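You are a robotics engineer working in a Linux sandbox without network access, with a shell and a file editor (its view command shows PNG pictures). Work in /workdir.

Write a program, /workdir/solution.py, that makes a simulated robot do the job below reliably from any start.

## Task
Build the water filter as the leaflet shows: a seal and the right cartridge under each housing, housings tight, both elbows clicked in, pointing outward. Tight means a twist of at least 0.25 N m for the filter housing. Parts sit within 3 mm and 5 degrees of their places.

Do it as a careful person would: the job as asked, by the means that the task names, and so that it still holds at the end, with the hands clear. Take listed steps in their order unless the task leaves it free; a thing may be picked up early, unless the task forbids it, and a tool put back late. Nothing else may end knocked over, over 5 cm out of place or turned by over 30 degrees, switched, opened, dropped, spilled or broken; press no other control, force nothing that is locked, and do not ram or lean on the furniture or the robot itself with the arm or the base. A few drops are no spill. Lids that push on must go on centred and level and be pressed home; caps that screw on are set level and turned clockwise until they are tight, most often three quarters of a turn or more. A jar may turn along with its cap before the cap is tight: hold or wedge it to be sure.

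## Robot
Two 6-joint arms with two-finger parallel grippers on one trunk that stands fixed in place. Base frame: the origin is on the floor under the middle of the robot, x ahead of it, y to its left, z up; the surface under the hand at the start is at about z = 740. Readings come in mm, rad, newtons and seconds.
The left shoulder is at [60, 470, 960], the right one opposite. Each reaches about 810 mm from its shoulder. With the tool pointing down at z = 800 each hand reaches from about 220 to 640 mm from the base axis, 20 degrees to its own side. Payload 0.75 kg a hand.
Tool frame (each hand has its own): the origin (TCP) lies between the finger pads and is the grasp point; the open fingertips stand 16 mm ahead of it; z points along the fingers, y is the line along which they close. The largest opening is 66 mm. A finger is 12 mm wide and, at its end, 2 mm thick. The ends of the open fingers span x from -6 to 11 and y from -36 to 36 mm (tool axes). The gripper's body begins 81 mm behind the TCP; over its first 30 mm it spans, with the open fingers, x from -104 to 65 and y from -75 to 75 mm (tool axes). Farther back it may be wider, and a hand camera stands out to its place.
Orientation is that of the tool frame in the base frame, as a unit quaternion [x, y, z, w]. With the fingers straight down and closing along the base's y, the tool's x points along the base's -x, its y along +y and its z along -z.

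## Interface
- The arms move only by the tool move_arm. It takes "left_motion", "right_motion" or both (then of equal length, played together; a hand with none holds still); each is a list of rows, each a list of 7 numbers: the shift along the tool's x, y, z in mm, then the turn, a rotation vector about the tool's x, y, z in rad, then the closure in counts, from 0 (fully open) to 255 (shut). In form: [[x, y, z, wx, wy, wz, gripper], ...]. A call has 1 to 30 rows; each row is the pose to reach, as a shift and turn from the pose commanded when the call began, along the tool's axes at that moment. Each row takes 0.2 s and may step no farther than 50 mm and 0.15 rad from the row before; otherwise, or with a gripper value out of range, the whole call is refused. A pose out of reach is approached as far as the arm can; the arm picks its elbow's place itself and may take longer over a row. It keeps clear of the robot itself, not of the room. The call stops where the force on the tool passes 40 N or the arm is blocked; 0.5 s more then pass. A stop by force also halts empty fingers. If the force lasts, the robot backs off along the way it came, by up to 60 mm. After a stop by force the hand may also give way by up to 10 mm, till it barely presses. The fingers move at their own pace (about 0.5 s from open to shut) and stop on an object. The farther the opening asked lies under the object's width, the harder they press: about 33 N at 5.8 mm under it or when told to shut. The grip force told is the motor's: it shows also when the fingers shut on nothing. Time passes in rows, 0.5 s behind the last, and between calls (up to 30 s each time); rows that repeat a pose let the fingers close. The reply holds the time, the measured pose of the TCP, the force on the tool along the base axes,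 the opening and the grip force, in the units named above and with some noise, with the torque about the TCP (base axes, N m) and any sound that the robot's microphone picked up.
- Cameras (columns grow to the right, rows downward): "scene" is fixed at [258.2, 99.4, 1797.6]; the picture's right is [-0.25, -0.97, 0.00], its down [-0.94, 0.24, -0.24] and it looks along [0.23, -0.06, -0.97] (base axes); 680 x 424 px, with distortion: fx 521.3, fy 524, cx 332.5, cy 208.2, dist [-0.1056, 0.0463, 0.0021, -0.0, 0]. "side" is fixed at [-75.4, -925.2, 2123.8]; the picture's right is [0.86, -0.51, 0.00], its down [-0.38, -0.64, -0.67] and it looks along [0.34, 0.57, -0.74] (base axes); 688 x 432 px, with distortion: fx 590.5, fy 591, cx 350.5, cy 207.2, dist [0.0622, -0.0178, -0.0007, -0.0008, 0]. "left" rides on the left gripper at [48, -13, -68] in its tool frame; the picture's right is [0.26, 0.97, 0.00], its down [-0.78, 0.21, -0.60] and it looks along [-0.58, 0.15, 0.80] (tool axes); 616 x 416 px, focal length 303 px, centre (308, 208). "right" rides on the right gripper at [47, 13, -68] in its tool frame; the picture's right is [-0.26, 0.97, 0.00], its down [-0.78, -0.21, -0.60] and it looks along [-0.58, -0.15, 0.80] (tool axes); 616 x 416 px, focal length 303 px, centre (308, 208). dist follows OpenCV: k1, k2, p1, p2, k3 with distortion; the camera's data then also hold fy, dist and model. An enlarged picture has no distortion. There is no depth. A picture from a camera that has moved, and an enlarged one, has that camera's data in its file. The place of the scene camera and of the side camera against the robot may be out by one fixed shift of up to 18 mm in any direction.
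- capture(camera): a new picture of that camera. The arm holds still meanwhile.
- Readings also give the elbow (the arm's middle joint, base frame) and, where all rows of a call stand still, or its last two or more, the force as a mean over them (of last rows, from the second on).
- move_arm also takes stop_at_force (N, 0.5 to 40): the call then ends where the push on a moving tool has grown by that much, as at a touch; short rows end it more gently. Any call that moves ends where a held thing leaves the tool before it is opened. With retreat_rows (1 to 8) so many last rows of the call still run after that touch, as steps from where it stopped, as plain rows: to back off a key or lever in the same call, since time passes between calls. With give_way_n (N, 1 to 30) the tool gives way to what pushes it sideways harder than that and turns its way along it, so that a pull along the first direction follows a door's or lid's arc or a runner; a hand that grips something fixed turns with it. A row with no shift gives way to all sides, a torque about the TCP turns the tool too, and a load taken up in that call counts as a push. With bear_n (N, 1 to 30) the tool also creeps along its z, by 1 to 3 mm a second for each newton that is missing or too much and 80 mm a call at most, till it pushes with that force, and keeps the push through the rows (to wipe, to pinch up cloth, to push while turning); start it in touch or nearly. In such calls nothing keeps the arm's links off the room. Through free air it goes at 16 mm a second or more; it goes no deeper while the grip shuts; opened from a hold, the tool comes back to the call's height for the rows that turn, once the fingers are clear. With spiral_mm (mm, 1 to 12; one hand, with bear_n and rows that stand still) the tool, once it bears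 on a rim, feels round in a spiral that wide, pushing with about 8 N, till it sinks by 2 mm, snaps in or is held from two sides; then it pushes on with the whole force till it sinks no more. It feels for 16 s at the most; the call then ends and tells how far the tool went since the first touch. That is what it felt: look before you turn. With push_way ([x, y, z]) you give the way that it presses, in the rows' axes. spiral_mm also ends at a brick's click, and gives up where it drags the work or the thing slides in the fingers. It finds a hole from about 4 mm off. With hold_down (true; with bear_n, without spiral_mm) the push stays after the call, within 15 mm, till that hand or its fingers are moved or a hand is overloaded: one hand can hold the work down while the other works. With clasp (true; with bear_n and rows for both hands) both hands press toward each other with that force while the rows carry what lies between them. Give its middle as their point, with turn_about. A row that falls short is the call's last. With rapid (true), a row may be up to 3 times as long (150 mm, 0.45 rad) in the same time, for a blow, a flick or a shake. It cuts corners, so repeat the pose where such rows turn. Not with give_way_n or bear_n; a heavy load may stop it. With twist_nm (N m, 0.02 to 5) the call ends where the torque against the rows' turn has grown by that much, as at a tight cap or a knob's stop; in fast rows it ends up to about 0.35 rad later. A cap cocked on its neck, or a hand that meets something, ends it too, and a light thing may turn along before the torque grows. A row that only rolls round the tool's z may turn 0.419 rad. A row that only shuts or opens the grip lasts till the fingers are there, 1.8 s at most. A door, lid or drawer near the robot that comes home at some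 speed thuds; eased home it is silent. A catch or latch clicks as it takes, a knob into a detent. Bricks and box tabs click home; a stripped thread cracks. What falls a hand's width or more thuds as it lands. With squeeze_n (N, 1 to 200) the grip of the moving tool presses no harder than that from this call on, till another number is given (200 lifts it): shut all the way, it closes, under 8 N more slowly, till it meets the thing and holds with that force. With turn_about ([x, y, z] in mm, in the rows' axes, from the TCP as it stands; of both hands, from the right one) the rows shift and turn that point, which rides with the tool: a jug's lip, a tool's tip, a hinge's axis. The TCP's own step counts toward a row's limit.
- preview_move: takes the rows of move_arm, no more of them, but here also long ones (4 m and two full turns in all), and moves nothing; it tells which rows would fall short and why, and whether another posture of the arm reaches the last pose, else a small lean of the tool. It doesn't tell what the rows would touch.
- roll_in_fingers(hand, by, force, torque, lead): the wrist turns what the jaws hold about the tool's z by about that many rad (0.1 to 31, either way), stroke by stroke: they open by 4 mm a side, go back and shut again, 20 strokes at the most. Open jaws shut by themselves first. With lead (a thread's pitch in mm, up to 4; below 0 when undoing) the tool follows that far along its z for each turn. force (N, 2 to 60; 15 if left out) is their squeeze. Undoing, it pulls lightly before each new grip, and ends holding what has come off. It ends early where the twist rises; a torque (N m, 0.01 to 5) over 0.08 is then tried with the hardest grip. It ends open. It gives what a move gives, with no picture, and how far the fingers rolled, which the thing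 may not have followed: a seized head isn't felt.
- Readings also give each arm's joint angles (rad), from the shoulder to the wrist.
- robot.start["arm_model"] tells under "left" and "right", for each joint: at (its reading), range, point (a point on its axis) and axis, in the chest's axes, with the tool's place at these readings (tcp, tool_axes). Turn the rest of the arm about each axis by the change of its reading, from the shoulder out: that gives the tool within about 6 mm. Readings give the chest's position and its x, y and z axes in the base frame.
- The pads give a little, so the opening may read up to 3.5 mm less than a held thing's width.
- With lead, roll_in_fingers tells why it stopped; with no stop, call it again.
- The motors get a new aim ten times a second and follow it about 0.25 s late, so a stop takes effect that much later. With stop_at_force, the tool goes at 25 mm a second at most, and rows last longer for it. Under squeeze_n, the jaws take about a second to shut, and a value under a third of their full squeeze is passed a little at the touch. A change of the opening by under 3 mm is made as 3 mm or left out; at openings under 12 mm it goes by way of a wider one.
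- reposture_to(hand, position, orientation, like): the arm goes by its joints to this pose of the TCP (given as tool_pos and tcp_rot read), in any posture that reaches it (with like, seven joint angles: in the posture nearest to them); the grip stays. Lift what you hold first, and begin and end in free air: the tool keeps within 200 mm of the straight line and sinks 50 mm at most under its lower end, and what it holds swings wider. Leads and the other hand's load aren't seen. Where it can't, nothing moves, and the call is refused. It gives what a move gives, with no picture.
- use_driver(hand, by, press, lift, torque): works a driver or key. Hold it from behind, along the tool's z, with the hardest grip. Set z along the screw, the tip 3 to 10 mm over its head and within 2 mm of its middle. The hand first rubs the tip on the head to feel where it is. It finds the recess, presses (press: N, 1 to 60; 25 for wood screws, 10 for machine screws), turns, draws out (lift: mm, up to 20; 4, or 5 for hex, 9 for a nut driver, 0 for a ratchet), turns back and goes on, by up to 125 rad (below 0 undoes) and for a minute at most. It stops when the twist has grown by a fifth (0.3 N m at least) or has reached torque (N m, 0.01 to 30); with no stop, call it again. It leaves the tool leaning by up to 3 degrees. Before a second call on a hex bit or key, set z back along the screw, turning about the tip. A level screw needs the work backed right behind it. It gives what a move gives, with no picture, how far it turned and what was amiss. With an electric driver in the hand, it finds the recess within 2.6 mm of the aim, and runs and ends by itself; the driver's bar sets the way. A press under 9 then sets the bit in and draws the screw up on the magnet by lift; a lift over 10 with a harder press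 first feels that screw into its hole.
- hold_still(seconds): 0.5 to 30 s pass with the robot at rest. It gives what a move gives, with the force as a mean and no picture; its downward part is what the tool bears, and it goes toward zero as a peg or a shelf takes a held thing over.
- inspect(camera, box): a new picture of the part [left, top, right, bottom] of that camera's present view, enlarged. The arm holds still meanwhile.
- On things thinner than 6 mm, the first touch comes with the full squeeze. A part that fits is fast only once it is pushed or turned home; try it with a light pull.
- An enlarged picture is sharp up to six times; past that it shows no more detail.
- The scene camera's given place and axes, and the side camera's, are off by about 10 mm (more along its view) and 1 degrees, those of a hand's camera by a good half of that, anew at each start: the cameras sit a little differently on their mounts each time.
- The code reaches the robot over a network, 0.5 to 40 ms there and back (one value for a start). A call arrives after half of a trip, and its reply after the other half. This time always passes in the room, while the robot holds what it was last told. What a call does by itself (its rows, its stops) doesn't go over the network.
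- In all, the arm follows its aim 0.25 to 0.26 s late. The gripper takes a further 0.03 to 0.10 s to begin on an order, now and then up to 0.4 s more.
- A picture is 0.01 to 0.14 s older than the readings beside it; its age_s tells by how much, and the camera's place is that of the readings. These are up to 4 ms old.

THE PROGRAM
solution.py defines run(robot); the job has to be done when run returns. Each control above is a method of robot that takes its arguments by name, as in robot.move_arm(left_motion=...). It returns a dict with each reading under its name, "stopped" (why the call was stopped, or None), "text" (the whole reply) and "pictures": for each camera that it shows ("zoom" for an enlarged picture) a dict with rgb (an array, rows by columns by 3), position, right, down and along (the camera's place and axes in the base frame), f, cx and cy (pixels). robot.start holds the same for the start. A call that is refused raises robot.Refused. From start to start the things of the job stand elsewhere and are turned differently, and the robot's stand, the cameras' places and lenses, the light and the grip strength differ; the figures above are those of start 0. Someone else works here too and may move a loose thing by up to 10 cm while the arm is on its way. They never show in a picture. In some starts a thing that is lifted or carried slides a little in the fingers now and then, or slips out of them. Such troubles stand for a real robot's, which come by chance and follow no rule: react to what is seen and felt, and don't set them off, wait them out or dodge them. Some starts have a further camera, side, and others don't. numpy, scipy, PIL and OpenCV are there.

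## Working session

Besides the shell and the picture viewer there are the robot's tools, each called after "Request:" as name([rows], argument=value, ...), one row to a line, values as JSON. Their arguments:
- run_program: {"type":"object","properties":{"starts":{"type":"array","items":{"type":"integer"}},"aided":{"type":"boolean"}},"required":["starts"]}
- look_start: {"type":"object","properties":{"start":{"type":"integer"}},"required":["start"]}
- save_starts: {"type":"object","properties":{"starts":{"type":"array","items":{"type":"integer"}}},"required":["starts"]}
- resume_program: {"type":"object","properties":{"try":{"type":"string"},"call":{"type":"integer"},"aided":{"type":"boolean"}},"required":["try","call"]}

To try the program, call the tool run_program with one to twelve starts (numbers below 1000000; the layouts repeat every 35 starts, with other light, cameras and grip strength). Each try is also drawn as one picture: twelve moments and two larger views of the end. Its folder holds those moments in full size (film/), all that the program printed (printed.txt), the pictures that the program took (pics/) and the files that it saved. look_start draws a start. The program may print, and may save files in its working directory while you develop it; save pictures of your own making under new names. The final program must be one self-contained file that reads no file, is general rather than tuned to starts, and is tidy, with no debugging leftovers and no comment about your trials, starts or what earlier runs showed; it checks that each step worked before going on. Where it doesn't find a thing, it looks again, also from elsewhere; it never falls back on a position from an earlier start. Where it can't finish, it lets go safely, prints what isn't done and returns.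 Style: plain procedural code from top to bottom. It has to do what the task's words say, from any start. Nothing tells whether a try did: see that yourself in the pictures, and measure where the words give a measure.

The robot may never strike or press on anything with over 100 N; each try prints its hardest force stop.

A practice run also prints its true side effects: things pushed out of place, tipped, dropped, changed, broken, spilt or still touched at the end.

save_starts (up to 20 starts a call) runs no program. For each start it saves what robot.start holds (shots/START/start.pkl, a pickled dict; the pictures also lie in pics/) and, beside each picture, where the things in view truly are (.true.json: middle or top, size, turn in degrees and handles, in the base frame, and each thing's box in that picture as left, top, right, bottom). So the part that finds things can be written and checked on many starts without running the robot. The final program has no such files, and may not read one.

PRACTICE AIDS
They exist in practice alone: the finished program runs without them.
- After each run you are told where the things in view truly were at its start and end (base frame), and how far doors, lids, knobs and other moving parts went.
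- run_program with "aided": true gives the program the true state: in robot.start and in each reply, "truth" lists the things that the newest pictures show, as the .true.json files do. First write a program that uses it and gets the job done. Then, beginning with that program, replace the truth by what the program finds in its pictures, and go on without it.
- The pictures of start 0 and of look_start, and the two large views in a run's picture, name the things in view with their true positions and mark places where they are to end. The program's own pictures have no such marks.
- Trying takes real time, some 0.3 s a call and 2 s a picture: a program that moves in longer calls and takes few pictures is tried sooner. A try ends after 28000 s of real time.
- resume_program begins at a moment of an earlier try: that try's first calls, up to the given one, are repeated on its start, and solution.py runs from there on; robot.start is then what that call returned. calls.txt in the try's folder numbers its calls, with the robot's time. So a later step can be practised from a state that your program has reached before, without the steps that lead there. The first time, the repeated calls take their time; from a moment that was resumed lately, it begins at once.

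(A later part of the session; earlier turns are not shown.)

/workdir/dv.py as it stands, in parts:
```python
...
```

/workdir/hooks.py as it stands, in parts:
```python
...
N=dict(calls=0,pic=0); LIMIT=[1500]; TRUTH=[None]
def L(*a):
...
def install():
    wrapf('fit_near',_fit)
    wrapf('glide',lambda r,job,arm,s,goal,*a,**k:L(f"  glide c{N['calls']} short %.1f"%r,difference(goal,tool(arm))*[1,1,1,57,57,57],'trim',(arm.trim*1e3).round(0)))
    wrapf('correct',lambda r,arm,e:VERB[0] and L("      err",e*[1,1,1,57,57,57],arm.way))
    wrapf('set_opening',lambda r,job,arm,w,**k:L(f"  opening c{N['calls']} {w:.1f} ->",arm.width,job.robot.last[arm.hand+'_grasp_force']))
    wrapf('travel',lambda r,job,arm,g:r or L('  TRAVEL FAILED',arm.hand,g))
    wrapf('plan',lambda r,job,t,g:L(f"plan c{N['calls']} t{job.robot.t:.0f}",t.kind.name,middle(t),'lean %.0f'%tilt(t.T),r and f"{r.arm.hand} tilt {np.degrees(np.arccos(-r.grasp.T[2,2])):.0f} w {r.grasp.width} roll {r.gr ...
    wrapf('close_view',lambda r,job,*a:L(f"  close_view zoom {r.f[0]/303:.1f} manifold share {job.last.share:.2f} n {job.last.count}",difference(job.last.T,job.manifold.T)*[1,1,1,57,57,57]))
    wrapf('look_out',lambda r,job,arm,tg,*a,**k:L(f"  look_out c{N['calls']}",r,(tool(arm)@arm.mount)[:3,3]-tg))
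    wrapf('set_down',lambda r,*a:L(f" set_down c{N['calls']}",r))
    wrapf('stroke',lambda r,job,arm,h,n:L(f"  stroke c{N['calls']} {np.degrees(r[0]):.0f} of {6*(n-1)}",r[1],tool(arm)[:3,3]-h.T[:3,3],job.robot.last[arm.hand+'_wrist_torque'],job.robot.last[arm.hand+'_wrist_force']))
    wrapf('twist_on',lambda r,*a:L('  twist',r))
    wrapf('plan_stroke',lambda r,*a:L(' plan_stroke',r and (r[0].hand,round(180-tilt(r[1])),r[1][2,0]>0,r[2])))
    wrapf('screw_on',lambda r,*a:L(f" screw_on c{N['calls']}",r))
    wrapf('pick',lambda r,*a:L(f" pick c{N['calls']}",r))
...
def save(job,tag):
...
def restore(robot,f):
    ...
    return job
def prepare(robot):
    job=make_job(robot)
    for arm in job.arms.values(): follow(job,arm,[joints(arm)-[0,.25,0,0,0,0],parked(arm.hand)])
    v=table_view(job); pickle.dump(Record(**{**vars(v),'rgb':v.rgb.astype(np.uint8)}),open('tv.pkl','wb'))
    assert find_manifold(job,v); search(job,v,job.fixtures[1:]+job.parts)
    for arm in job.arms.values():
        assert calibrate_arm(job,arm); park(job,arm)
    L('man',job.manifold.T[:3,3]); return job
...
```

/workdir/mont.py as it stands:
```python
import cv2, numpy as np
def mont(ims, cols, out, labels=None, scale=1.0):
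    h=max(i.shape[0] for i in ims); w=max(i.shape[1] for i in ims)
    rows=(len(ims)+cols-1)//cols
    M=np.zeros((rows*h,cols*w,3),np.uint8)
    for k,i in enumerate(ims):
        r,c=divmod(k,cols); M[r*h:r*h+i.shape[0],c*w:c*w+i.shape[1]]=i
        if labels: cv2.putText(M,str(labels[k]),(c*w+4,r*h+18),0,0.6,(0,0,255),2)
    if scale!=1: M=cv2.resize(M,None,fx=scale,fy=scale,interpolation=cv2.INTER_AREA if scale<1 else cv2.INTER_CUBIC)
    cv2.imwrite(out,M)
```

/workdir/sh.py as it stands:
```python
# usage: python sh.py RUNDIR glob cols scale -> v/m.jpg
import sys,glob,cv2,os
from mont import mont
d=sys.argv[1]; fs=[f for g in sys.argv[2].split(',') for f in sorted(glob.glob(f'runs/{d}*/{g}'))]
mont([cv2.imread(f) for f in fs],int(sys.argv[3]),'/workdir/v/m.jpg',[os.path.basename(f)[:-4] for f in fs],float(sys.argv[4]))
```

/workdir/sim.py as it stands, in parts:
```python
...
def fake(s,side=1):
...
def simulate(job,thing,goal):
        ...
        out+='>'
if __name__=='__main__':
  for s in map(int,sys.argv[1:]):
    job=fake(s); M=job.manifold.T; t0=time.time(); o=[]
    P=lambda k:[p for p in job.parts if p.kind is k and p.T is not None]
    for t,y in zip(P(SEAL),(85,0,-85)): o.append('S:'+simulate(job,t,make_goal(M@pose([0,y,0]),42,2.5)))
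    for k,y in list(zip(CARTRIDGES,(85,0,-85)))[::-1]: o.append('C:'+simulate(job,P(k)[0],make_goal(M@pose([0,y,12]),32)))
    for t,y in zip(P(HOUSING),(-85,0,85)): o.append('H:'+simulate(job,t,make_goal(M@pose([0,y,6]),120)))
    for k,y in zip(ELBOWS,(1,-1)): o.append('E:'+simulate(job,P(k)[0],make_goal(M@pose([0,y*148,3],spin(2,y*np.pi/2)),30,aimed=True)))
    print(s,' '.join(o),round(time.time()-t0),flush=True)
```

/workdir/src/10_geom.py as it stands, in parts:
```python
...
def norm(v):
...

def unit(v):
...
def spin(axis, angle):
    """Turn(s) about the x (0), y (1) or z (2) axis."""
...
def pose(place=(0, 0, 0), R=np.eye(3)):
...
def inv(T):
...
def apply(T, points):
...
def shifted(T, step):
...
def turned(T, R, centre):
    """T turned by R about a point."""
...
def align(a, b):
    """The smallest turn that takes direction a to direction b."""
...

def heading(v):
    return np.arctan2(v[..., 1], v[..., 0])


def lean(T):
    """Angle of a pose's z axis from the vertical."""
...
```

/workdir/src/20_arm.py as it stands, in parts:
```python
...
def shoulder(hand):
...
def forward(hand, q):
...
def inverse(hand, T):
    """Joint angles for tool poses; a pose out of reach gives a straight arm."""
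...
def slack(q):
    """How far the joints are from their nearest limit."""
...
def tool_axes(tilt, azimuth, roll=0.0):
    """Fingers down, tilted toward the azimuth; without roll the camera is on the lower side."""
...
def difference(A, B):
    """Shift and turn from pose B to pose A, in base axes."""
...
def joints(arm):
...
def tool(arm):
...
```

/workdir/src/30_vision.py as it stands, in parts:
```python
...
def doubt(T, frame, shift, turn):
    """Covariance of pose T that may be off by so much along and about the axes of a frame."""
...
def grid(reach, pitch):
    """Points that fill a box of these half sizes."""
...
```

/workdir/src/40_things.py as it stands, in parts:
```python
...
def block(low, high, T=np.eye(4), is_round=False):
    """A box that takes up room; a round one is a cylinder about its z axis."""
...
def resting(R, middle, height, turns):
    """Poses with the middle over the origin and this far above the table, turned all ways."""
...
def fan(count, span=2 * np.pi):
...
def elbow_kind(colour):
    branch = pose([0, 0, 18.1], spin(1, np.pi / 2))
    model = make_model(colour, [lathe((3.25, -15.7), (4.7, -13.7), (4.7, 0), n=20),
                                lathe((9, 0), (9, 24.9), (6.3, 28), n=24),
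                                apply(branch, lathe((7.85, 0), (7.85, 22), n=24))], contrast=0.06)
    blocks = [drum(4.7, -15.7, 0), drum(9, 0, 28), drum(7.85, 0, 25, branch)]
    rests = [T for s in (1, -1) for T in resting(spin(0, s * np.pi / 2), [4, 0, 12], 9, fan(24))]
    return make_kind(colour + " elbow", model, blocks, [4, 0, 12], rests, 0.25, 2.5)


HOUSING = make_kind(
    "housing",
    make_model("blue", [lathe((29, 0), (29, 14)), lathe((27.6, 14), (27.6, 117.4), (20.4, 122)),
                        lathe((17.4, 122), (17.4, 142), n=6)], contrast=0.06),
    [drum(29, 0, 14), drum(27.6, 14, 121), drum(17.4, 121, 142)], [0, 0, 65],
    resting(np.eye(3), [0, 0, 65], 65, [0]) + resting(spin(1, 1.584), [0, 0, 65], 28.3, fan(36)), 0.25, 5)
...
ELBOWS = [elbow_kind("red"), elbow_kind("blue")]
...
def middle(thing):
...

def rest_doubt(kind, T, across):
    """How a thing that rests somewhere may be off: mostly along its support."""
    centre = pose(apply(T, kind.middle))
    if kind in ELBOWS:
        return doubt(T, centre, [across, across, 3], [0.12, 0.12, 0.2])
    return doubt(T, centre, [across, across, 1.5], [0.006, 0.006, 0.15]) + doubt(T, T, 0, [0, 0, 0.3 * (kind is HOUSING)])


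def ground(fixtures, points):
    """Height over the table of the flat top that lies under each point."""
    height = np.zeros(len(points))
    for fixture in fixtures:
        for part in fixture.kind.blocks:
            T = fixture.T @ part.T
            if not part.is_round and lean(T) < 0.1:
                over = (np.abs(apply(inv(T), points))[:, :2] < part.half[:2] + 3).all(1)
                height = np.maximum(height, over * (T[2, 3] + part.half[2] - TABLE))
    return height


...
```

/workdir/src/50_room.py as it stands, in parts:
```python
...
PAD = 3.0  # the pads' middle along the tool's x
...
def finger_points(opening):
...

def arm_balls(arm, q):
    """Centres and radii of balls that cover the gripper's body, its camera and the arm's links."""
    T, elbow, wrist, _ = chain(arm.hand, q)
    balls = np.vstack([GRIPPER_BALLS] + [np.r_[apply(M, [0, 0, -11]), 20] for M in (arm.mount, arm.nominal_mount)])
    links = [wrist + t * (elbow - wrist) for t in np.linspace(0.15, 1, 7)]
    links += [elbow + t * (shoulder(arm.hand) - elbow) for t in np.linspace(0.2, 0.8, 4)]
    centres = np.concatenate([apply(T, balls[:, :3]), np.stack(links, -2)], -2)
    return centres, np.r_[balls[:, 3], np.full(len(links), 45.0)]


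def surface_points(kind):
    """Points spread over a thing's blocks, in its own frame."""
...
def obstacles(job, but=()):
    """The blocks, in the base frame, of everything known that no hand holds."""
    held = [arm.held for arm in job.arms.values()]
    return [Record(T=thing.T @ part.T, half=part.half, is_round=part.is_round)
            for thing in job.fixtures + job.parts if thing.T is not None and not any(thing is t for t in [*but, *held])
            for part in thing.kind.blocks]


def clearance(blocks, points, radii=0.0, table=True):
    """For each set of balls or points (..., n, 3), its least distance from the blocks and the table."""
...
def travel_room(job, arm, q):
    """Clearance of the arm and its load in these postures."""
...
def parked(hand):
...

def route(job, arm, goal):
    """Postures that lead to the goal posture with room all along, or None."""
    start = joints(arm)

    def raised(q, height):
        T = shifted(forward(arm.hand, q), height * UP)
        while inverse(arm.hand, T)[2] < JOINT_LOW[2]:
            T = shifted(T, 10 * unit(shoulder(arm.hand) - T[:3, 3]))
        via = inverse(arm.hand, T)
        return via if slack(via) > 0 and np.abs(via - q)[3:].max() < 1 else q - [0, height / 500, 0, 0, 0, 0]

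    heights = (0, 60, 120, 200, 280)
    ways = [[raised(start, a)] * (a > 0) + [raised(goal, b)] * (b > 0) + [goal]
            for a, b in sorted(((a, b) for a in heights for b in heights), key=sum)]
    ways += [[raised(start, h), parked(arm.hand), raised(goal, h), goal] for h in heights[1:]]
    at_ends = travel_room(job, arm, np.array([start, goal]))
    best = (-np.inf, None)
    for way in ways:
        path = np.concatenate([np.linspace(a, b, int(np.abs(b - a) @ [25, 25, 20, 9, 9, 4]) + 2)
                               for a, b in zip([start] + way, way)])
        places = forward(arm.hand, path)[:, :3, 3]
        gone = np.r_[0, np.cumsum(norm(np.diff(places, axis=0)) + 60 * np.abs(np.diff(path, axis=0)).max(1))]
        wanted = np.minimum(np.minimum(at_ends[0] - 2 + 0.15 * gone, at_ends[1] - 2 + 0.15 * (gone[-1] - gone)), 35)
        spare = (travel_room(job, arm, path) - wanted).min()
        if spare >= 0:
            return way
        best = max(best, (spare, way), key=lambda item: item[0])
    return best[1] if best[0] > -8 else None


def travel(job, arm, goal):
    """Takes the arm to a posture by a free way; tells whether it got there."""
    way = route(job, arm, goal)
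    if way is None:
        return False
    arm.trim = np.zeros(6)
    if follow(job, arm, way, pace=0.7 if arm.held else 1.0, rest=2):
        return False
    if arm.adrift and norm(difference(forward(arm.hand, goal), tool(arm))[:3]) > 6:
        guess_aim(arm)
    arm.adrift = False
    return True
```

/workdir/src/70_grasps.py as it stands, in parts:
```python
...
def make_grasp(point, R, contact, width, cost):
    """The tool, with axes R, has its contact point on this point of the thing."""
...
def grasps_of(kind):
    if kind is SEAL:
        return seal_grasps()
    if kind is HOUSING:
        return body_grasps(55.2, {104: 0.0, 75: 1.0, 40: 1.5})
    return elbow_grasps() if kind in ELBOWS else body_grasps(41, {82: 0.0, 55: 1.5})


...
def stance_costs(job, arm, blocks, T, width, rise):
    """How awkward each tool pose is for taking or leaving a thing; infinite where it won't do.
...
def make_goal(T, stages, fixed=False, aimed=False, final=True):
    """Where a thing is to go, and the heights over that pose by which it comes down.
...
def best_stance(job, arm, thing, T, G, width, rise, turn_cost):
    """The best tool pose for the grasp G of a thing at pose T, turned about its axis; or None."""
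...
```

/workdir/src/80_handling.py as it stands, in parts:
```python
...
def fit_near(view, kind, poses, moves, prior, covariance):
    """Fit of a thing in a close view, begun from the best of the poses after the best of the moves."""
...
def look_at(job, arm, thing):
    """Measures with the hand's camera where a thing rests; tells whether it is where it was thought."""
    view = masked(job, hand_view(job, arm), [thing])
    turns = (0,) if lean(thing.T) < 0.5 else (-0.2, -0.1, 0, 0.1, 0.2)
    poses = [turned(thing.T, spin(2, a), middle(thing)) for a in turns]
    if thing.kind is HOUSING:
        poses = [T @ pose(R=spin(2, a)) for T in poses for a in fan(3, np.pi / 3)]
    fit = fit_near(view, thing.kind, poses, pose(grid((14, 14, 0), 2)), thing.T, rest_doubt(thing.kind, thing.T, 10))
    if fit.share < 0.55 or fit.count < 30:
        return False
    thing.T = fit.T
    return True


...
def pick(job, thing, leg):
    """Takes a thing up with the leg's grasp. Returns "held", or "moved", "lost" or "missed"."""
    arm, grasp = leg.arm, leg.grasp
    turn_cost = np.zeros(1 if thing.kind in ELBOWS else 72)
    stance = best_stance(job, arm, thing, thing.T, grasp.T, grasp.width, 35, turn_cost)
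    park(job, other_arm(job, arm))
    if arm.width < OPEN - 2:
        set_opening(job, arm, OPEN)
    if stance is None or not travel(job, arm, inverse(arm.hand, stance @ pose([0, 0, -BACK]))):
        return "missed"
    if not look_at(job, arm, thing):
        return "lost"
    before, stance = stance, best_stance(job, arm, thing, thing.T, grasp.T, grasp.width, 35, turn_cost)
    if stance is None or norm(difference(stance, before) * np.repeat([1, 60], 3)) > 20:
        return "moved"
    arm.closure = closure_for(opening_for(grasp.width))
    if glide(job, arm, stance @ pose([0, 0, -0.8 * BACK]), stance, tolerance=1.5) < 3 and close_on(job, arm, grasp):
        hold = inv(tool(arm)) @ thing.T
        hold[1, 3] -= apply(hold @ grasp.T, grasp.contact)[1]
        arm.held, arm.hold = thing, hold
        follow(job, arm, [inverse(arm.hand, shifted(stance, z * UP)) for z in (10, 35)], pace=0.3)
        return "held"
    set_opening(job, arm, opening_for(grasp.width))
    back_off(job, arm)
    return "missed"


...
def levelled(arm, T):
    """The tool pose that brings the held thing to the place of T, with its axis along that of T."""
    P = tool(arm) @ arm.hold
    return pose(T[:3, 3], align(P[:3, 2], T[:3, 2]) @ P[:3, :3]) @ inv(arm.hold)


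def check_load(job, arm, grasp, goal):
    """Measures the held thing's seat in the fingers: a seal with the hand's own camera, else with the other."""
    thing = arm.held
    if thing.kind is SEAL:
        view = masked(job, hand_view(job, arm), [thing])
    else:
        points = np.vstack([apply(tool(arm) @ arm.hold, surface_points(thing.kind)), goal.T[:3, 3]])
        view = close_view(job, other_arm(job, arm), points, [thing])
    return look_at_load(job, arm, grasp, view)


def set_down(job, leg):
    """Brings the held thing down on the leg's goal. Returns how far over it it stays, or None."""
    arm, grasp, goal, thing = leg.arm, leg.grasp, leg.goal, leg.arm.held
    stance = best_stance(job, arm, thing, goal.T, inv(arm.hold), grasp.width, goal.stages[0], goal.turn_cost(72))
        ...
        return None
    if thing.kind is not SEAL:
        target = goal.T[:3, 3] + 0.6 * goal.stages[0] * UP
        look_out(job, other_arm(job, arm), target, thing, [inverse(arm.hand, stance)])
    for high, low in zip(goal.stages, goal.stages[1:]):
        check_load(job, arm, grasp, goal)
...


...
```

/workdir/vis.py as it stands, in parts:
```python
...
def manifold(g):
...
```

View /workdir/v/a.png

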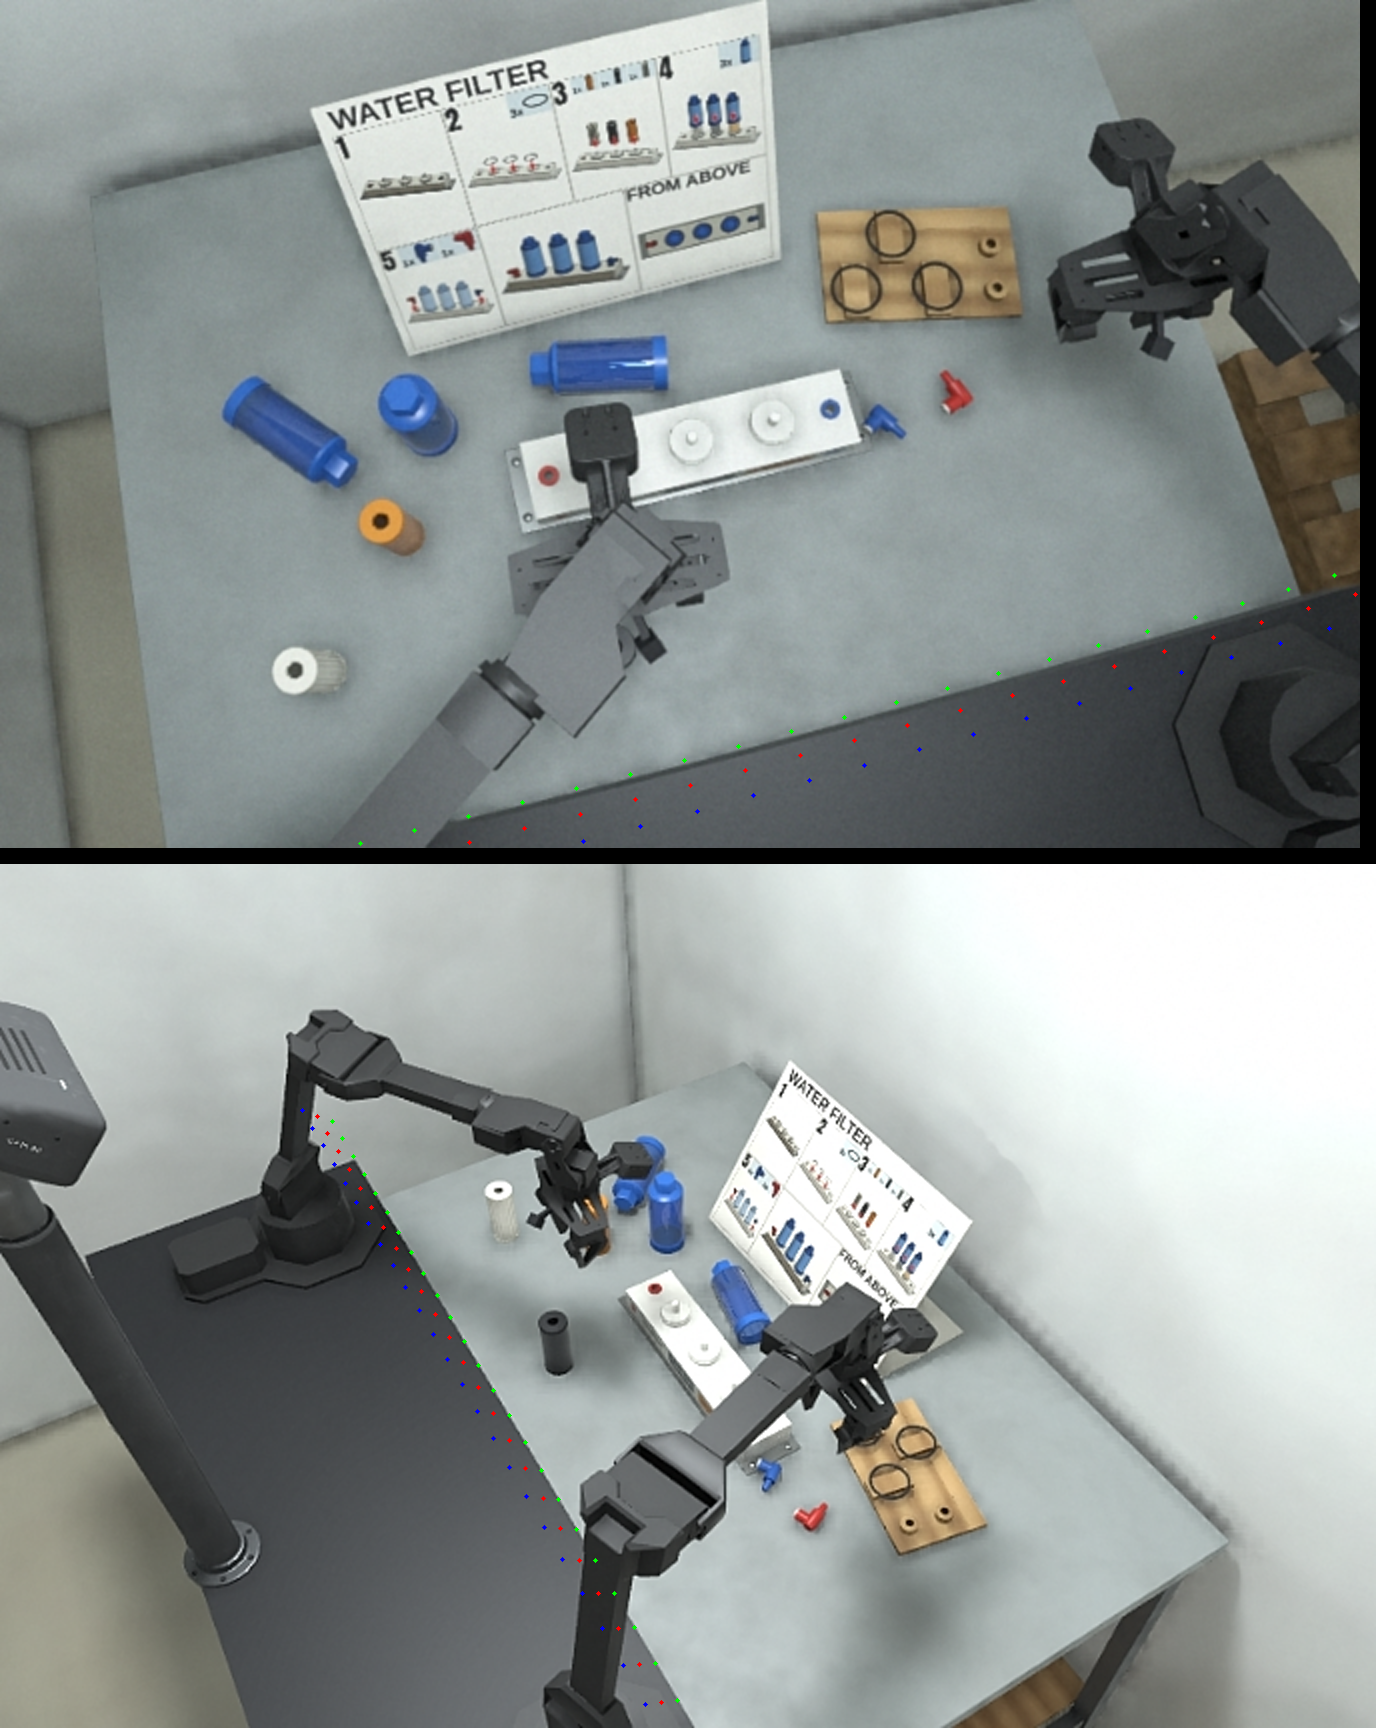

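```bash
cd /workdir && python - <<'EOF'
import re
def sub(f,a,b):
    s=open(f).read(); assert s.count(a)==1,(f,a,s.count(a)); open(f,'w').write(s.replace(a,b))
sub('src/50_room.py','''def arm_balls(arm, q):''','''PLATFORM = block([-300, -700, 500], [190, 700, 848])    # what the arms stand on, with the room that they leave it


def arm_balls(arm, q):''')
sub('src/50_room.py','''    return [Record(T=thing.T @ part.T, half=part.half, is_round=part.is_round)
            for thing in job.fixtures + job.parts if thing.T is not None and not any(thing is t for t in [*but, *held])
            for part in thing.kind.blocks]''','''    things = [t for t in job.fixtures + job.parts if t.T is not None and not any(t is left for left in [*but, *held])]
    return [PLATFORM] + [Record(T=thing.T @ part.T, half=part.half, is_round=part.is_round)
                         for thing in things for part in thing.kind.blocks]''')
sub('src/80_handling.py','''    if not look_at(job, arm, thing):
        return "lost"
    before, stance = stance, best_stance(job, arm, thing, thing.T, grasp.T, grasp.width, 35, turn_cost)
    if stance is None or norm(difference(stance, before) * np.repeat([1, 60], 3)) > 20:
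        return "moved"
''','''    before = thing.T
    if not look_at(job, arm, thing):
        return "lost"
    move = (thing.T if thing.kind in ELBOWS else unspun(thing.T, before)) @ inv(before)
    if norm(difference(move @ stance, stance) * np.repeat([1, 50], 3)) > 14:
        return "moved"
    stance = move @ stance
''')
sub('src/80_handling.py','''    P = tool(arm) @ arm.hold
    return pose(T[:3, 3], align(P[:3, 2], T[:3, 2]) @ P[:3, :3]) @ inv(arm.hold)''','''    return unspun(T, tool(arm) @ arm.hold) @ inv(arm.hold)''')
sub('src/10_geom.py','''def heading(v):''','''def unspun(T, like):
    """T, turned about its own z axis so as to come nearest to another pose."""
    return pose(T[:3, 3], align(like[:3, 2], T[:3, 2]) @ like[:3, :3])


def heading(v):''')
sub('src/80_handling.py','''    if thing.kind is not SEAL:
        target''','''    if goal.final and thing.kind is not SEAL:
        target''')
sub('src/80_handling.py','''        check_load(job, arm, grasp, goal)
        stance = levelled''','''        if goal.final:
            check_load(job, arm, grasp, goal)
        stance = levelled''')
s=open('sim.py').read()
s=s[:s.index("if __name__")]+'''if __name__=='__main__':
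  for s in map(int,sys.argv[1:]):
    job=fake(s); M=job.manifold.T; t0=time.time(); o=[]
    P=lambda k:[p for p in job.parts if p.kind is k and p.T is not None]
    for t,y in zip(P(SEAL),(85,0,-85)): o.append('S:'+simulate(job,t,make_goal(M@pose([0,y,14.5]),(35,0))))
    for k,y in list(zip(CARTRIDGES,(85,0,-85)))[::-1]: o.append('C:'+simulate(job,P(k)[0],make_goal(M@pose([0,y,12]),(42,24,-3))))
    for t,y in zip(P(HOUSING),(-85,0,85)): o.append('H:'+simulate(job,t,make_goal(M@pose([0,y,11]),(130,112,10,-5))))
    for k,y in zip(ELBOWS,(1,-1)): o.append('E:'+simulate(job,P(k)[0],make_goal(M@pose([0,y*148,3],spin(2,y*np.pi/2)),(45,22,0),aimed=True)))
    print(s,' '.join(o),round(time.time()-t0),flush=True)
'''
open('sim.py','w').write(s)
EOF
cat > t18.py <<'EOF'
from sim import *
job=fake(0); M=job.manifold.T
for t,y in zip([p for p in job.parts if p.kind is HOUSING],(-85,0,85)): t.T=M@pose([0,y,4])
for t in job.parts:
    if t.kind in CARTRIDGES: t.T=None
e=[p for p in job.parts if p.kind is ELBOWS[1]][0]
for My,Mx in ((0,478),(105,470),(-97,468),(57,530)):
  mv=pose([Mx,My,780])@inv(job.manifold.T)
  for t in job.fixtures[:2]+job.parts[:3]: t.T=mv@t.T
  job.fixtures[2].T=None; M=job.manifold.T
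  for y,hand in ((-148,'right'),(148,'left'),(148,'right'),(-148,'left')):
    print('M',Mx,My,'port',y,hand)
    for tilt in (30,40,50,60,70):
      for roll in (0,np.pi):
        az=np.radians(np.arange(-180,180,10))
        T=np.array([M@pose([0,y,1.5],spin(2,a-np.pi/2))@make_grasp([8,0,18.1],tool_axes(np.radians(tilt),np.pi/2,roll),[PAD,0,11.5],34,0).T for a in az])
        c=stance_costs(job,job.arms[hand],obstacles(job,[e]),T,34,45)
        if np.isfinite(c).any(): print('  ',tilt,int(roll),''.join('.' if not np.isfinite(x) else str(min(9,int(x))) for x in c[:18]),''.join('.' if not np.isfinite(x) else str(min(9,int(x))) for x in c[18:]))
EOF
python t18.py
```

```text
M 478 0 port -148 right
   30 0 .................. ..5..31001122227..
   30 3 .................. ..7..410000012....
   40 0 .................. .4....300000003...
   40 3 .................. .4....410000004...
   50 0 .................. 325...21000002....
   50 3 .................. 214...20000002....
   60 0 .................. 213..51111112.....
   60 3 .................4 2115.114.413......
   70 0 .................4 24....5211124.....
M 478 0 port 148 left
   30 0 ...10000011235.... ..................
   30 3 ...2000000002..... ..................
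   40 0 ....10000001...... ..................
   40 3 ....10000001...... ..................
   50 0 .....10000013...7. ..................
   50 3 .....10000012...6. ..................
   60 0 .....31111112...4. ..................
   60 3 .....410111111.32. ..................
   70 0 ......311112.....7 ..................
M 478 0 port 148 right
M 478 0 port -148 left
M 470 105 port -148 right
   30 0 .................. ..20110001123.....
   30 3 .................. ..41..0000002.....
   40 0 .................. .22....100002.....
   40 3 .................. .22....200002.....
   50 0 .................. 312....200013.....
   50 3 .................. 212....200013.....
   60 0 .................. 2113..311112......
   60 3 .................4 11125.311112......
   70 0 .................4 2125..621123......
M 470 105 port 148 left
   30 0 ..30000001123..... ..................
   30 3 ..41000000001..... ..................
   40 0 ..20000000001..... ..................
   40 3 ..20000000001..... ..................
   50 0 ...410000001125... ..................
   50 3 ....10000000124.7. ..................
   60 0 .....111111125.... ..................
   60 3 .....1000111112.5. ..................
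   70 0 .....5211112...... ..................
M 470 105 port 148 right
M 470 105 port -148 left
   50 0 .................. 6.................
   50 3 .................. 5.................
   60 0 .................. 5.................
   60 3 .................5 5.................
   70 0 .................5 ..................
M 468 -97 port -148 right
   30 0 .................. .....31001122223..
   30 3 .................. .....410000012....
   40 0 .................. .....41000000002..
   40 3 .................. .....41000000002..
   50 0 .................. 34..52110000002...
   50 3 .................. 235.42100000002...
   60 0 .................. 3....411111112....
   60 3 .................4 214.2111110005....
   70 0 .................6 ......5211112.....
M 468 -97 port 148 left
   30 0 .....10001112323.. ..................
   30 3 .....10000001..2.. ..................
   40 0 .....2000002...... ..................
   40 3 .....2000002....5. ..................
   50 0 .....4100002....4. ..................
   50 3 ......100002....3. ..................
   60 0 ......2111113..23. ..................
   60 3 ......3111113.422. ..................
   70 0 .......21112...535 ..................
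M 468 -97 port 148 right
M 468 -97 port -148 left
M 530 57 port -148 right
   30 0 .................. ..2100000124......
   30 3 .................. ..43.0000002......
   40 0 .................. .24...200002......
   40 3 .................. .24...200002......
   50 0 .................. 32....300014......
   50 3 .................. 21....300014......
   60 0 .................. 2125.421112.......
   60 3 .................4 2125.41211........
   70 0 .................4 213...21124.......
M 530 57 port 148 left
   30 0 ....20000112235... ..................
   30 3 ....30000000024... ..................
   40 0 .....20000001..... ..................
   40 3 .....20000001..... ..................
   50 0 ......10000014.... ..................
   50 3 ......10000013.... ..................
   60 0 ......41111112.... ..................
   60 3 .......10111112.3. ..................
   70 0 .......311112....9 ..................
M 530 57 port 148 right
M 530 57 port -148 left
```

Request:
resume_program(try="012_start0", call=37, aided=true)

```text
start 0: the program crashed; ended at 178 s after 57 calls; force stops 0; side effects: filter outlet is still touched; picture: runs/027_start0/film.png
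truly, at the start (base frame, mm): seal ring middle [608.0, -218.0, 760.0], turned -101.0 degrees; sediment cartridge middle [345.0, 411.0, 791.0], turned 98.0 degrees; seal ring middle [590.0, -307.0, 760.0], turned -101.0 degrees; carbon cartridge middle [299.0, 122.0, 791.0], turned 134.0 degrees; seal ring middle [661.0, -274.0, 760.0], turned -101.0 degrees; softener cartridge middle [462.0, 309.0, 791.0], turned 166.0 degrees; filter housing middle [585.0, 73.0, 769.0], turned 110.0 degrees; filter housing middle [566.0, 261.0, 811.0], turned -72.0 degrees; filter housing middle [584.0, 397.0, 769.0], turned -106.0 degrees; red elbow middle [475.0, -287.0, 749.0], turned -68.0 degrees; blue elbow middle [454.0, -206.0, 750.0], turned 124.0 degrees; parts board middle [625.0, -300.0, 750.0], turned -101.0 degrees; leaflet middle [754.0, 63.0, 873.0], turned -88.0 degrees
truly, at the end (base frame, mm): seal ring middle [608.0, -218.0, 760.0], turned -101.0 degrees; sediment cartridge middle [345.0, 411.0, 791.0], turned 98.0 degrees; seal ring middle [590.0, -307.0, 760.0], turned -101.0 degrees; carbon cartridge middle [299.0, 122.0, 791.0], turned 134.0 degrees; seal ring middle [661.0, -274.0, 760.0], turned -101.0 degrees; softener cartridge middle [462.0, 309.0, 791.0], turned 166.0 degrees; filter housing middle [585.0, 73.0, 769.0], turned 110.0 degrees; filter housing middle [566.0, 261.0, 811.0], turned -72.0 degrees; filter housing middle [584.0, 397.0, 769.0], turned -106.0 degrees; red elbow middle [475.0, -287.0, 749.0], turned -68.0 degrees; blue elbow middle [297.0, -245.0, 782.0], turned 150.0 degrees; parts board middle [625.0, -300.0, 750.0], turned -101.0 degrees
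Traceback (most recent call last):
  File "solution.py", line 19, in run
    leg=move(job,e,goal); arm=leg.arm
  File "solution.py", line 11, in move
    assert set_down(job,leg) is not None
           ^^^^^^^^^^^^^^^^^^^^^^^^^^^^^
AssertionError
```

```bash
cd /workdir && cat runs/027_start0/log.txt; python sh.py 027 'fit*.jpg' 3 0.8
```

```text
plan c0 t0 blue elbow [ 459.33 -203.77  748.57] lean 90 right tilt 90 w 43.7 roll False cost 14.6 to [ 300.98 -252.39  749.5 ] final False
  fit1 c2 blue elbow share 1.00 n 138 moved [ 0.63 -0.17  0.97] [ 5.8  2.1 -1.6] lean 88.5 | est [ 452.89 -203.84  749.87] true-est [ 1.11 -2.16  0.13] tilt 90 yaw 124.0
  glide c9 short 0.5 [-0.14  0.48 -0.34 -0.18 -0.03  0.37] trim [ 0. -0. -7. -1.  1.  4.]
  opening c10 0.0 -> 42.9 32.8
 pick c11 held
  glide c19 short 2.3 [ 0.41  0.03 -2.32  0.08 -0.05 -0.19] trim [-2. -5. -4. -0. -1. -3.]
 set_down c19 -0.6797929236857425
  opening c20 57.7 -> 58.0 0.5
  opening c22 66.0 -> 65.8 0.1
  fit2 c23 blue elbow share 0.91 n 125 moved [-2.77  2.27 -2.24] [-1.6 -2.9  0.6] lean 90.1 | est [ 293.95 -240.94  746.42] true-est [ 3.05 -3.06  2.58] tilt 90 yaw 150.0
plan c23 t139 blue elbow [ 300.29 -237.78  746.61] lean 90 right tilt 90 w 34 roll False cost 12.8 to [ 300.98 -252.39  749.5 ] final False
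  fit3 c25 blue elbow share 0.94 n 131 moved [ 2.11 -1.69  2.03] [-1.1  0.7 -0.3] lean 91.4 | est [ 296.05 -242.61  748.59] true-est [ 0.95 -1.39  0.41] tilt 90 yaw 150.0
  glide c32 short 0.8 [-0.62 -1.12 -0.82  0.03 -0.03 -0.25] trim [-2. -5. -4. -5. -0.  1.]
  opening c33 0.0 -> 33.0 33.3
 pick c34 held
  glide c42 short 2.4 [ 0.48 -0.   -2.4   0.24 -0.15 -0.11] trim [ 1. -6. -3. -4.  1.  2.]
 set_down c42 -0.5963971770574465
  opening c43 48.0 -> 48.1 0.1
  opening c45 66.0 -> 66.0 0.0
  fit4 c46 blue elbow share 0.91 n 127 moved [-0.55  0.15 -0.49] [-2.  -1.8 -0.3] lean 91.2 | est [ 296.08 -242.95  748.38] true-est [ 0.92 -1.05  0.62] tilt 90 yaw 150.0
plan c46 t166 blue elbow [ 302.47 -239.9   748.45] lean 91 right tilt 50 w 34 roll False cost 6.2 to [ 478.44 -146.85  781.5 ] final True
  fit5 c48 blue elbow share 0.99 n 138 moved [-0.43 -0.9  -0.56] [-0.3  1.2 -0.3] lean 92.0 | est [ 295.63 -243.81  747.96] true-est [ 1.37 -0.19  1.04] tilt 90 yaw 150.0
  glide c55 short 0.8 [-0.23 -0.4  -0.73 -0.16  0.06 -0.07] trim [-3. -2.  1. -3. -2.  0.]
  opening c56 0.0 -> 33.0 33.1
 pick c57 held
  TRAVEL FAILED right [ 0.35  0.81  1.25  0.88  1.38 -2.05]
 set_down c57 None
```

View /workdir/v/m.jpg

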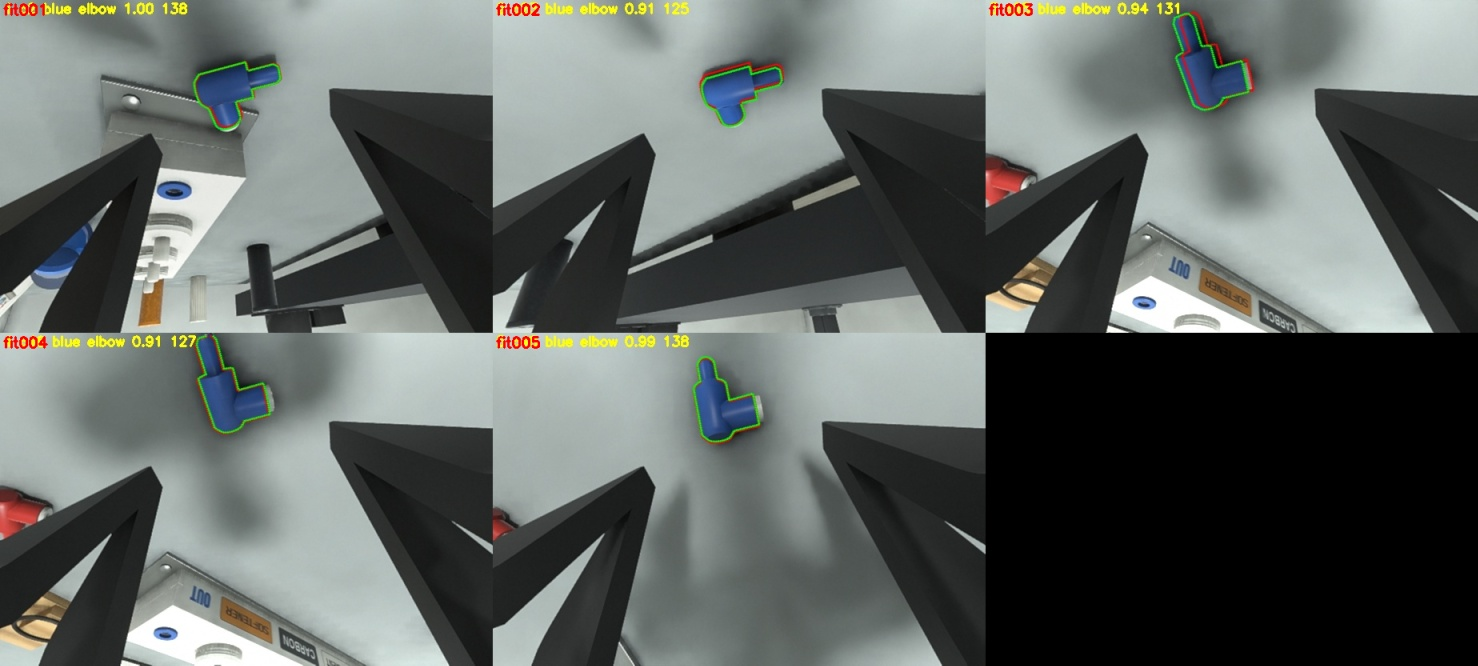

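```bash
cd /workdir && cat > ed.py <<'EOF'
def sub(f,a,b):
    f=f if '/' in f or f.endswith('.py') and not f[0].isdigit() else 'src/'+f
    s=open(f).read(); assert s.count(a)==1,(f,a[:60],s.count(a)); open(f,'w').write(s.replace(a,b))
EOF
python - <<'EOF'
from ed import sub
sub('hooks.py',"""r or L('  TRAVEL FAILED',arm.hand,g))""","""r or (L('  TRAVEL FAILED',arm.hand,joints(arm),g),setattr(job,'dbg',(arm.hand,g)),save(job,f"tf{N['calls']}")))""")
sub('hooks.py',"""def prepare(robot):""","""def offline(f):
    return restore(Record(),f)
def prepare(robot):""")
EOF
```

```text
(no output)
```

Request:
resume_program(try="012_start0", call=37, aided=true)

```text
start 0: the program crashed; ended at 181 s after 61 calls; force stops 0; side effects: filter outlet is still touched; picture: runs/028_start0/film.png
truly, at the start (base frame, mm): seal ring middle [608.0, -218.0, 760.0], turned -101.0 degrees; sediment cartridge middle [345.0, 411.0, 791.0], turned 98.0 degrees; seal ring middle [590.0, -307.0, 760.0], turned -101.0 degrees; carbon cartridge middle [299.0, 122.0, 791.0], turned 134.0 degrees; seal ring middle [661.0, -274.0, 760.0], turned -101.0 degrees; softener cartridge middle [462.0, 309.0, 791.0], turned 166.0 degrees; filter housing middle [585.0, 73.0, 769.0], turned 110.0 degrees; filter housing middle [566.0, 261.0, 811.0], turned -72.0 degrees; filter housing middle [584.0, 397.0, 769.0], turned -106.0 degrees; red elbow middle [475.0, -287.0, 749.0], turned -68.0 degrees; blue elbow middle [454.0, -206.0, 750.0], turned 124.0 degrees; parts board middle [625.0, -300.0, 750.0], turned -101.0 degrees; leaflet middle [754.0, 63.0, 873.0], turned -88.0 degrees
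truly, at the end (base frame, mm): seal ring middle [608.0, -218.0, 760.0], turned -101.0 degrees; sediment cartridge middle [345.0, 411.0, 791.0], turned 98.0 degrees; seal ring middle [590.0, -307.0, 760.0], turned -101.0 degrees; carbon cartridge middle [299.0, 122.0, 791.0], turned 134.0 degrees; seal ring middle [661.0, -274.0, 760.0], turned -101.0 degrees; softener cartridge middle [462.0, 309.0, 791.0], turned 166.0 degrees; filter housing middle [585.0, 73.0, 769.0], turned 110.0 degrees; filter housing middle [566.0, 261.0, 811.0], turned -72.0 degrees; filter housing middle [584.0, 397.0, 769.0], turned -106.0 degrees; red elbow middle [475.0, -287.0, 749.0], turned -68.0 degrees; blue elbow middle [297.0, -245.0, 784.0], turned 150.0 degrees; parts board middle [625.0, -300.0, 750.0], turned -101.0 degrees
Traceback (most recent call last):
  File "solution.py", line 19, in run
    leg=move(job,e,goal); arm=leg.arm
  File "solution.py", line 11, in move
    assert set_down(job,leg) is not None
           ^^^^^^^^^^^^^^^^^^^^^^^^^^^^^
AssertionError
```

```bash
cd /workdir && grep -v "opening\|glide" runs/028_start0/log.txt; ls runs/028_start0/*.pkl | grep state
```

```text
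plan c0 t0 blue elbow [ 459.33 -203.77  748.57] lean 90 right tilt 90 w 43.7 roll False cost 14.6 to [ 300.98 -252.39  749.5 ] final False
  fit1 c2 blue elbow share 0.99 n 140 moved [ 0.64 -0.35  1.22] [ 5.7  1.4 -2. ] lean 88.0 | est [ 452.89 -203.97  750.05] true-est [ 1.11 -2.03 -0.05] tilt 90 yaw 124.0
 pick c11 held
 set_down c22 0.6745499187161554
  fit2 c26 blue elbow share 0.92 n 127 moved [-2.    2.1  -3.45] [-2.1 -2.3  0.2] lean 90.1 | est [ 296.85 -240.04  746.63] true-est [ 2.15 -2.96  2.37] tilt 90 yaw 149.0
plan c26 t141 blue elbow [ 303.24 -236.99  746.81] lean 90 right tilt 90 w 34 roll False cost 12.7 to [ 300.98 -252.39  749.5 ] final False
  fit3 c28 blue elbow share 0.94 n 132 moved [ 1.89 -1.51  1.86] [-1.4  0.2 -0.4] lean 91.4 | est [ 298.72 -241.51  748.59] true-est [ 0.28 -1.49  0.41] tilt 90 yaw 149.0
 pick c38 held
 set_down c46 -0.4590964940047786
  fit4 c50 blue elbow share 0.95 n 130 moved [-0.87 -0.06 -0.11] [-2.  -1.5  0.3] lean 90.9 | est [ 296.09 -243.21  748.85] true-est [ 0.91 -1.79  0.15] tilt 90 yaw 150.0
plan c50 t170 blue elbow [ 302.48 -240.14  748.92] lean 91 right tilt 50 w 34 roll False cost 5.9 to [ 478.44 -146.85  781.5 ] final True
  fit5 c52 blue elbow share 0.99 n 139 moved [-0.16 -0.44 -0.83] [-0.4  1.2 -0.4] lean 91.8 | est [ 295.92 -243.61  748.17] true-est [ 1.08 -1.39  0.83] tilt 90 yaw 150.0
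 pick c61 held
  TRAVEL FAILED right [ 0.86  0.77  1.52 -0.14  1.58 -0.12] [ 0.35  0.81  1.24  0.87  1.39 -2.05]
== state tf61 at call 61
 set_down c61 None
runs/028_start0/state_tf61.pkl
```

```bash
cd /workdir && cat > t19.py <<'EOF'
from hooks import *
job=offline(sys.argv[1]); hand,goal=job.dbg; arm=job.arms[hand]
print(travel_room(job,arm,np.array([joints(arm),goal])),forward(hand,goal),route(job,arm,goal))
for q in (joints(arm),goal):
  c,r=arm_balls(arm,q)
  for b in obstacles(job):
    d=clearance([b],c,r,False); f=clearance([b],apply(forward(hand,q),finger_points(arm.width)),0,False)
    if min(d,f)<20: print(b.T[:3,3],b.half,d,f)
print(open('runs/028_start0/calls.txt').read()[-100:])
EOF
python t19.py runs/028_start0/state_tf61.pkl
```

```text
[33.61 25.14] [[   0.32   -0.86   -0.39  475.09]
 [  -0.56   -0.5     0.66 -156.93]
 [  -0.76    0.     -0.65  854.7 ]
 [   0.      0.      0.      1.  ]] None
94 176.7 s move_arm
95 177.6 s move_arm
96 178.5 s move_arm
97 179.9 s move_arm
98 181.4 s move_arm
```

```bash
cd /workdir && python - <<'EOF'
from ed import sub
s=open('src/50_room.py').read()
a=s.index('def route('); b=s.index('def travel(')
s=s[:a]+'''def withdrawn(arm, q, up, back):
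    """The posture with the tool so far higher, and so far back along its own axis."""
    T = shifted(forward(arm.hand, q) @ pose([0, 0, -back]), up * UP)
    while inverse(arm.hand, T)[2] < JOINT_LOW[2]:
        T = shifted(T, 10 * unit(shoulder(arm.hand) - T[:3, 3]))
    via = inverse(arm.hand, T)
    return via if slack(via) > 0 and np.abs(via - q)[3:].max() < 1 else q - [0, (up + back) / 500, 0, 0, 0, 0]


def route(job, arm, goal):
    """Postures that lead to the goal posture with room all along, or None."""
    start = joints(arm)
    steps = ((60, 0), (20, 70), (120, 0), (100, 70), (200, 0), (280, 0))
    outs, ins = ([[]] + [[withdrawn(arm, q, *step)] for step in steps] for q in (start, goal))
    ways = [outs[a] + ins[b] + [goal] for a, b in sorted(np.ndindex(len(outs), len(ins)), key=sum)]
    ways += [out + [parked(arm.hand)] + into + [goal] for out, into in zip(outs, ins)]
    at_ends = travel_room(job, arm, np.array([start, goal]))
    best = (-np.inf, None)
    for way in ways:
        path = np.concatenate([np.linspace(a, b, int(np.abs(b - a) @ [25, 25, 20, 9, 9, 4]) + 2)
                               for a, b in zip([start] + way, way)])
        places = forward(arm.hand, path)[:, :3, 3]
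        gone = np.r_[0, np.cumsum(norm(np.diff(places, axis=0)) + 60 * np.abs(np.diff(path, axis=0)).max(1))]
        wanted, needed = (np.minimum(np.minimum(at_ends[0] + rate * gone, at_ends[1] + rate * (gone[-1] - gone)), most)
                          for rate, most in ((0.15, 37), (0.05, 22)))
        room = travel_room(job, arm, path)
        spare = (room - wanted).min()
        if spare > -2:
            return way
        if (room - needed).min() > -7:
            best = max(best, (spare, way), key=lambda item: item[0])
    return best[1]


'''+s[b:]
open('src/50_room.py','w').write(s)
sub('40_things.py','''def rest_doubt(kind, T, across):
    """How a thing that rests somewhere may be off: mostly along its support."""
    centre = pose(apply(T, kind.middle))
    if kind in ELBOWS:
        return doubt(T, centre, [across, across, 3], [0.12, 0.12, 0.2])
''','''def rest_doubt(kind, T, across, clear=False):
    """How a thing that rests somewhere may be off. An elbow may lean on something, unless it lies in the clear."""
    centre = pose(apply(T, kind.middle))
    if kind in ELBOWS:
        return doubt(T, centre, [across, across, 0.4 if clear else 3], [0.02, 0.02, 0.2] if clear else [0.12, 0.12, 0.2])
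''')
sub('80_handling.py','''    turns = (0,) if lean(thing.T) < 0.5 else (-0.2, -0.1, 0, 0.1, 0.2)
    poses = [turned(thing.T, spin(2, a), middle(thing)) for a in turns]
''','''    kind, T = thing.kind, thing.T
    clear = clearance(obstacles(job, [thing]), apply(T, surface_points(kind)), table=False) > 7
    if clear and kind in ELBOWS:
        T = laid_flat(kind, T)
    turns = (0,) if lean(T) < 0.5 else (-0.2, -0.1, 0, 0.1, 0.2)
    poses = [turned(T, spin(2, a), middle(thing)) for a in turns]
''')
sub('80_handling.py','''    if thing.kind is HOUSING:
        poses = [T @ pose(R=spin(2, a)) for T in poses for a in fan(3, np.pi / 3)]
    fit = fit_near(view, thing.kind, poses, pose(grid((14, 14, 0), 2)), thing.T, rest_doubt(thing.kind, thing.T, 10))
''','''    if kind is HOUSING:
        poses = [S @ pose(R=spin(2, a)) for S in poses for a in fan(3, np.pi / 3)]
    fit = fit_near(view, kind, poses, pose(grid((14, 14, 0), 2)), T, rest_doubt(kind, T, 10, clear))
''')
sub('40_things.py','''def ground(fixtures, points):''','''def laid_flat(kind, T):
    """The pose of rest on the bare table that is nearest to T."""
    rest = max(kind.rests, key=lambda R: np.trace(R[:3, :3].T @ T[:3, :3]))
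    M = T[:3, :3] @ rest[:3, :3].T
    turn = np.arctan2(M[1, 0] - M[0, 1], M[0, 0] + M[1, 1])
    return pose(apply(T, kind.middle) * [1, 1, 0], spin(2, turn)) @ rest


def ground(fixtures, points):''')
sub('40_things.py','''resting(spin(0, s * np.pi / 2), [4, 0, 12], 9, fan(24))''','''resting(spin(1, 0.035) @ spin(0, s * np.pi / 2), [4, 0, 12], 8.9, fan(24))''')
EOF
python t19.py runs/028_start0/state_tf61.pkl; python - <<'EOF'
import pickle
from hooks import *
for k in (2,3,4,5):
    v,n,poses,moves,prior,cov,r=pickle.load(open(f'runs/028_start0/fit00{k}.pkl','rb')); print(r.T[2,:3])
EOF
```

```text
[33.61 25.14] [[   0.32   -0.86   -0.39  475.09]
 [  -0.56   -0.5     0.66 -156.93]
 [  -0.76    0.     -0.65  854.7 ]
 [   0.      0.      0.      1.  ]] [array([ 0.86,  0.54,  1.47, -0.15,  1.85, -0.16]), array([ 0.26,  0.69,  0.96,  0.84,  1.73, -1.81]), array([ 0.35,  0.81,  1.24,  0.87,  1.39, -2.05])]
94 176.7 s move_arm
95 177.6 s move_arm
96 178.5 s move_arm
97 179.9 s move_arm
98 181.4 s move_arm

[-0.05  1.   -0.  ]
[-0.06  1.   -0.02]
[-0.04  1.   -0.02]
[-0.03  1.   -0.03]
```

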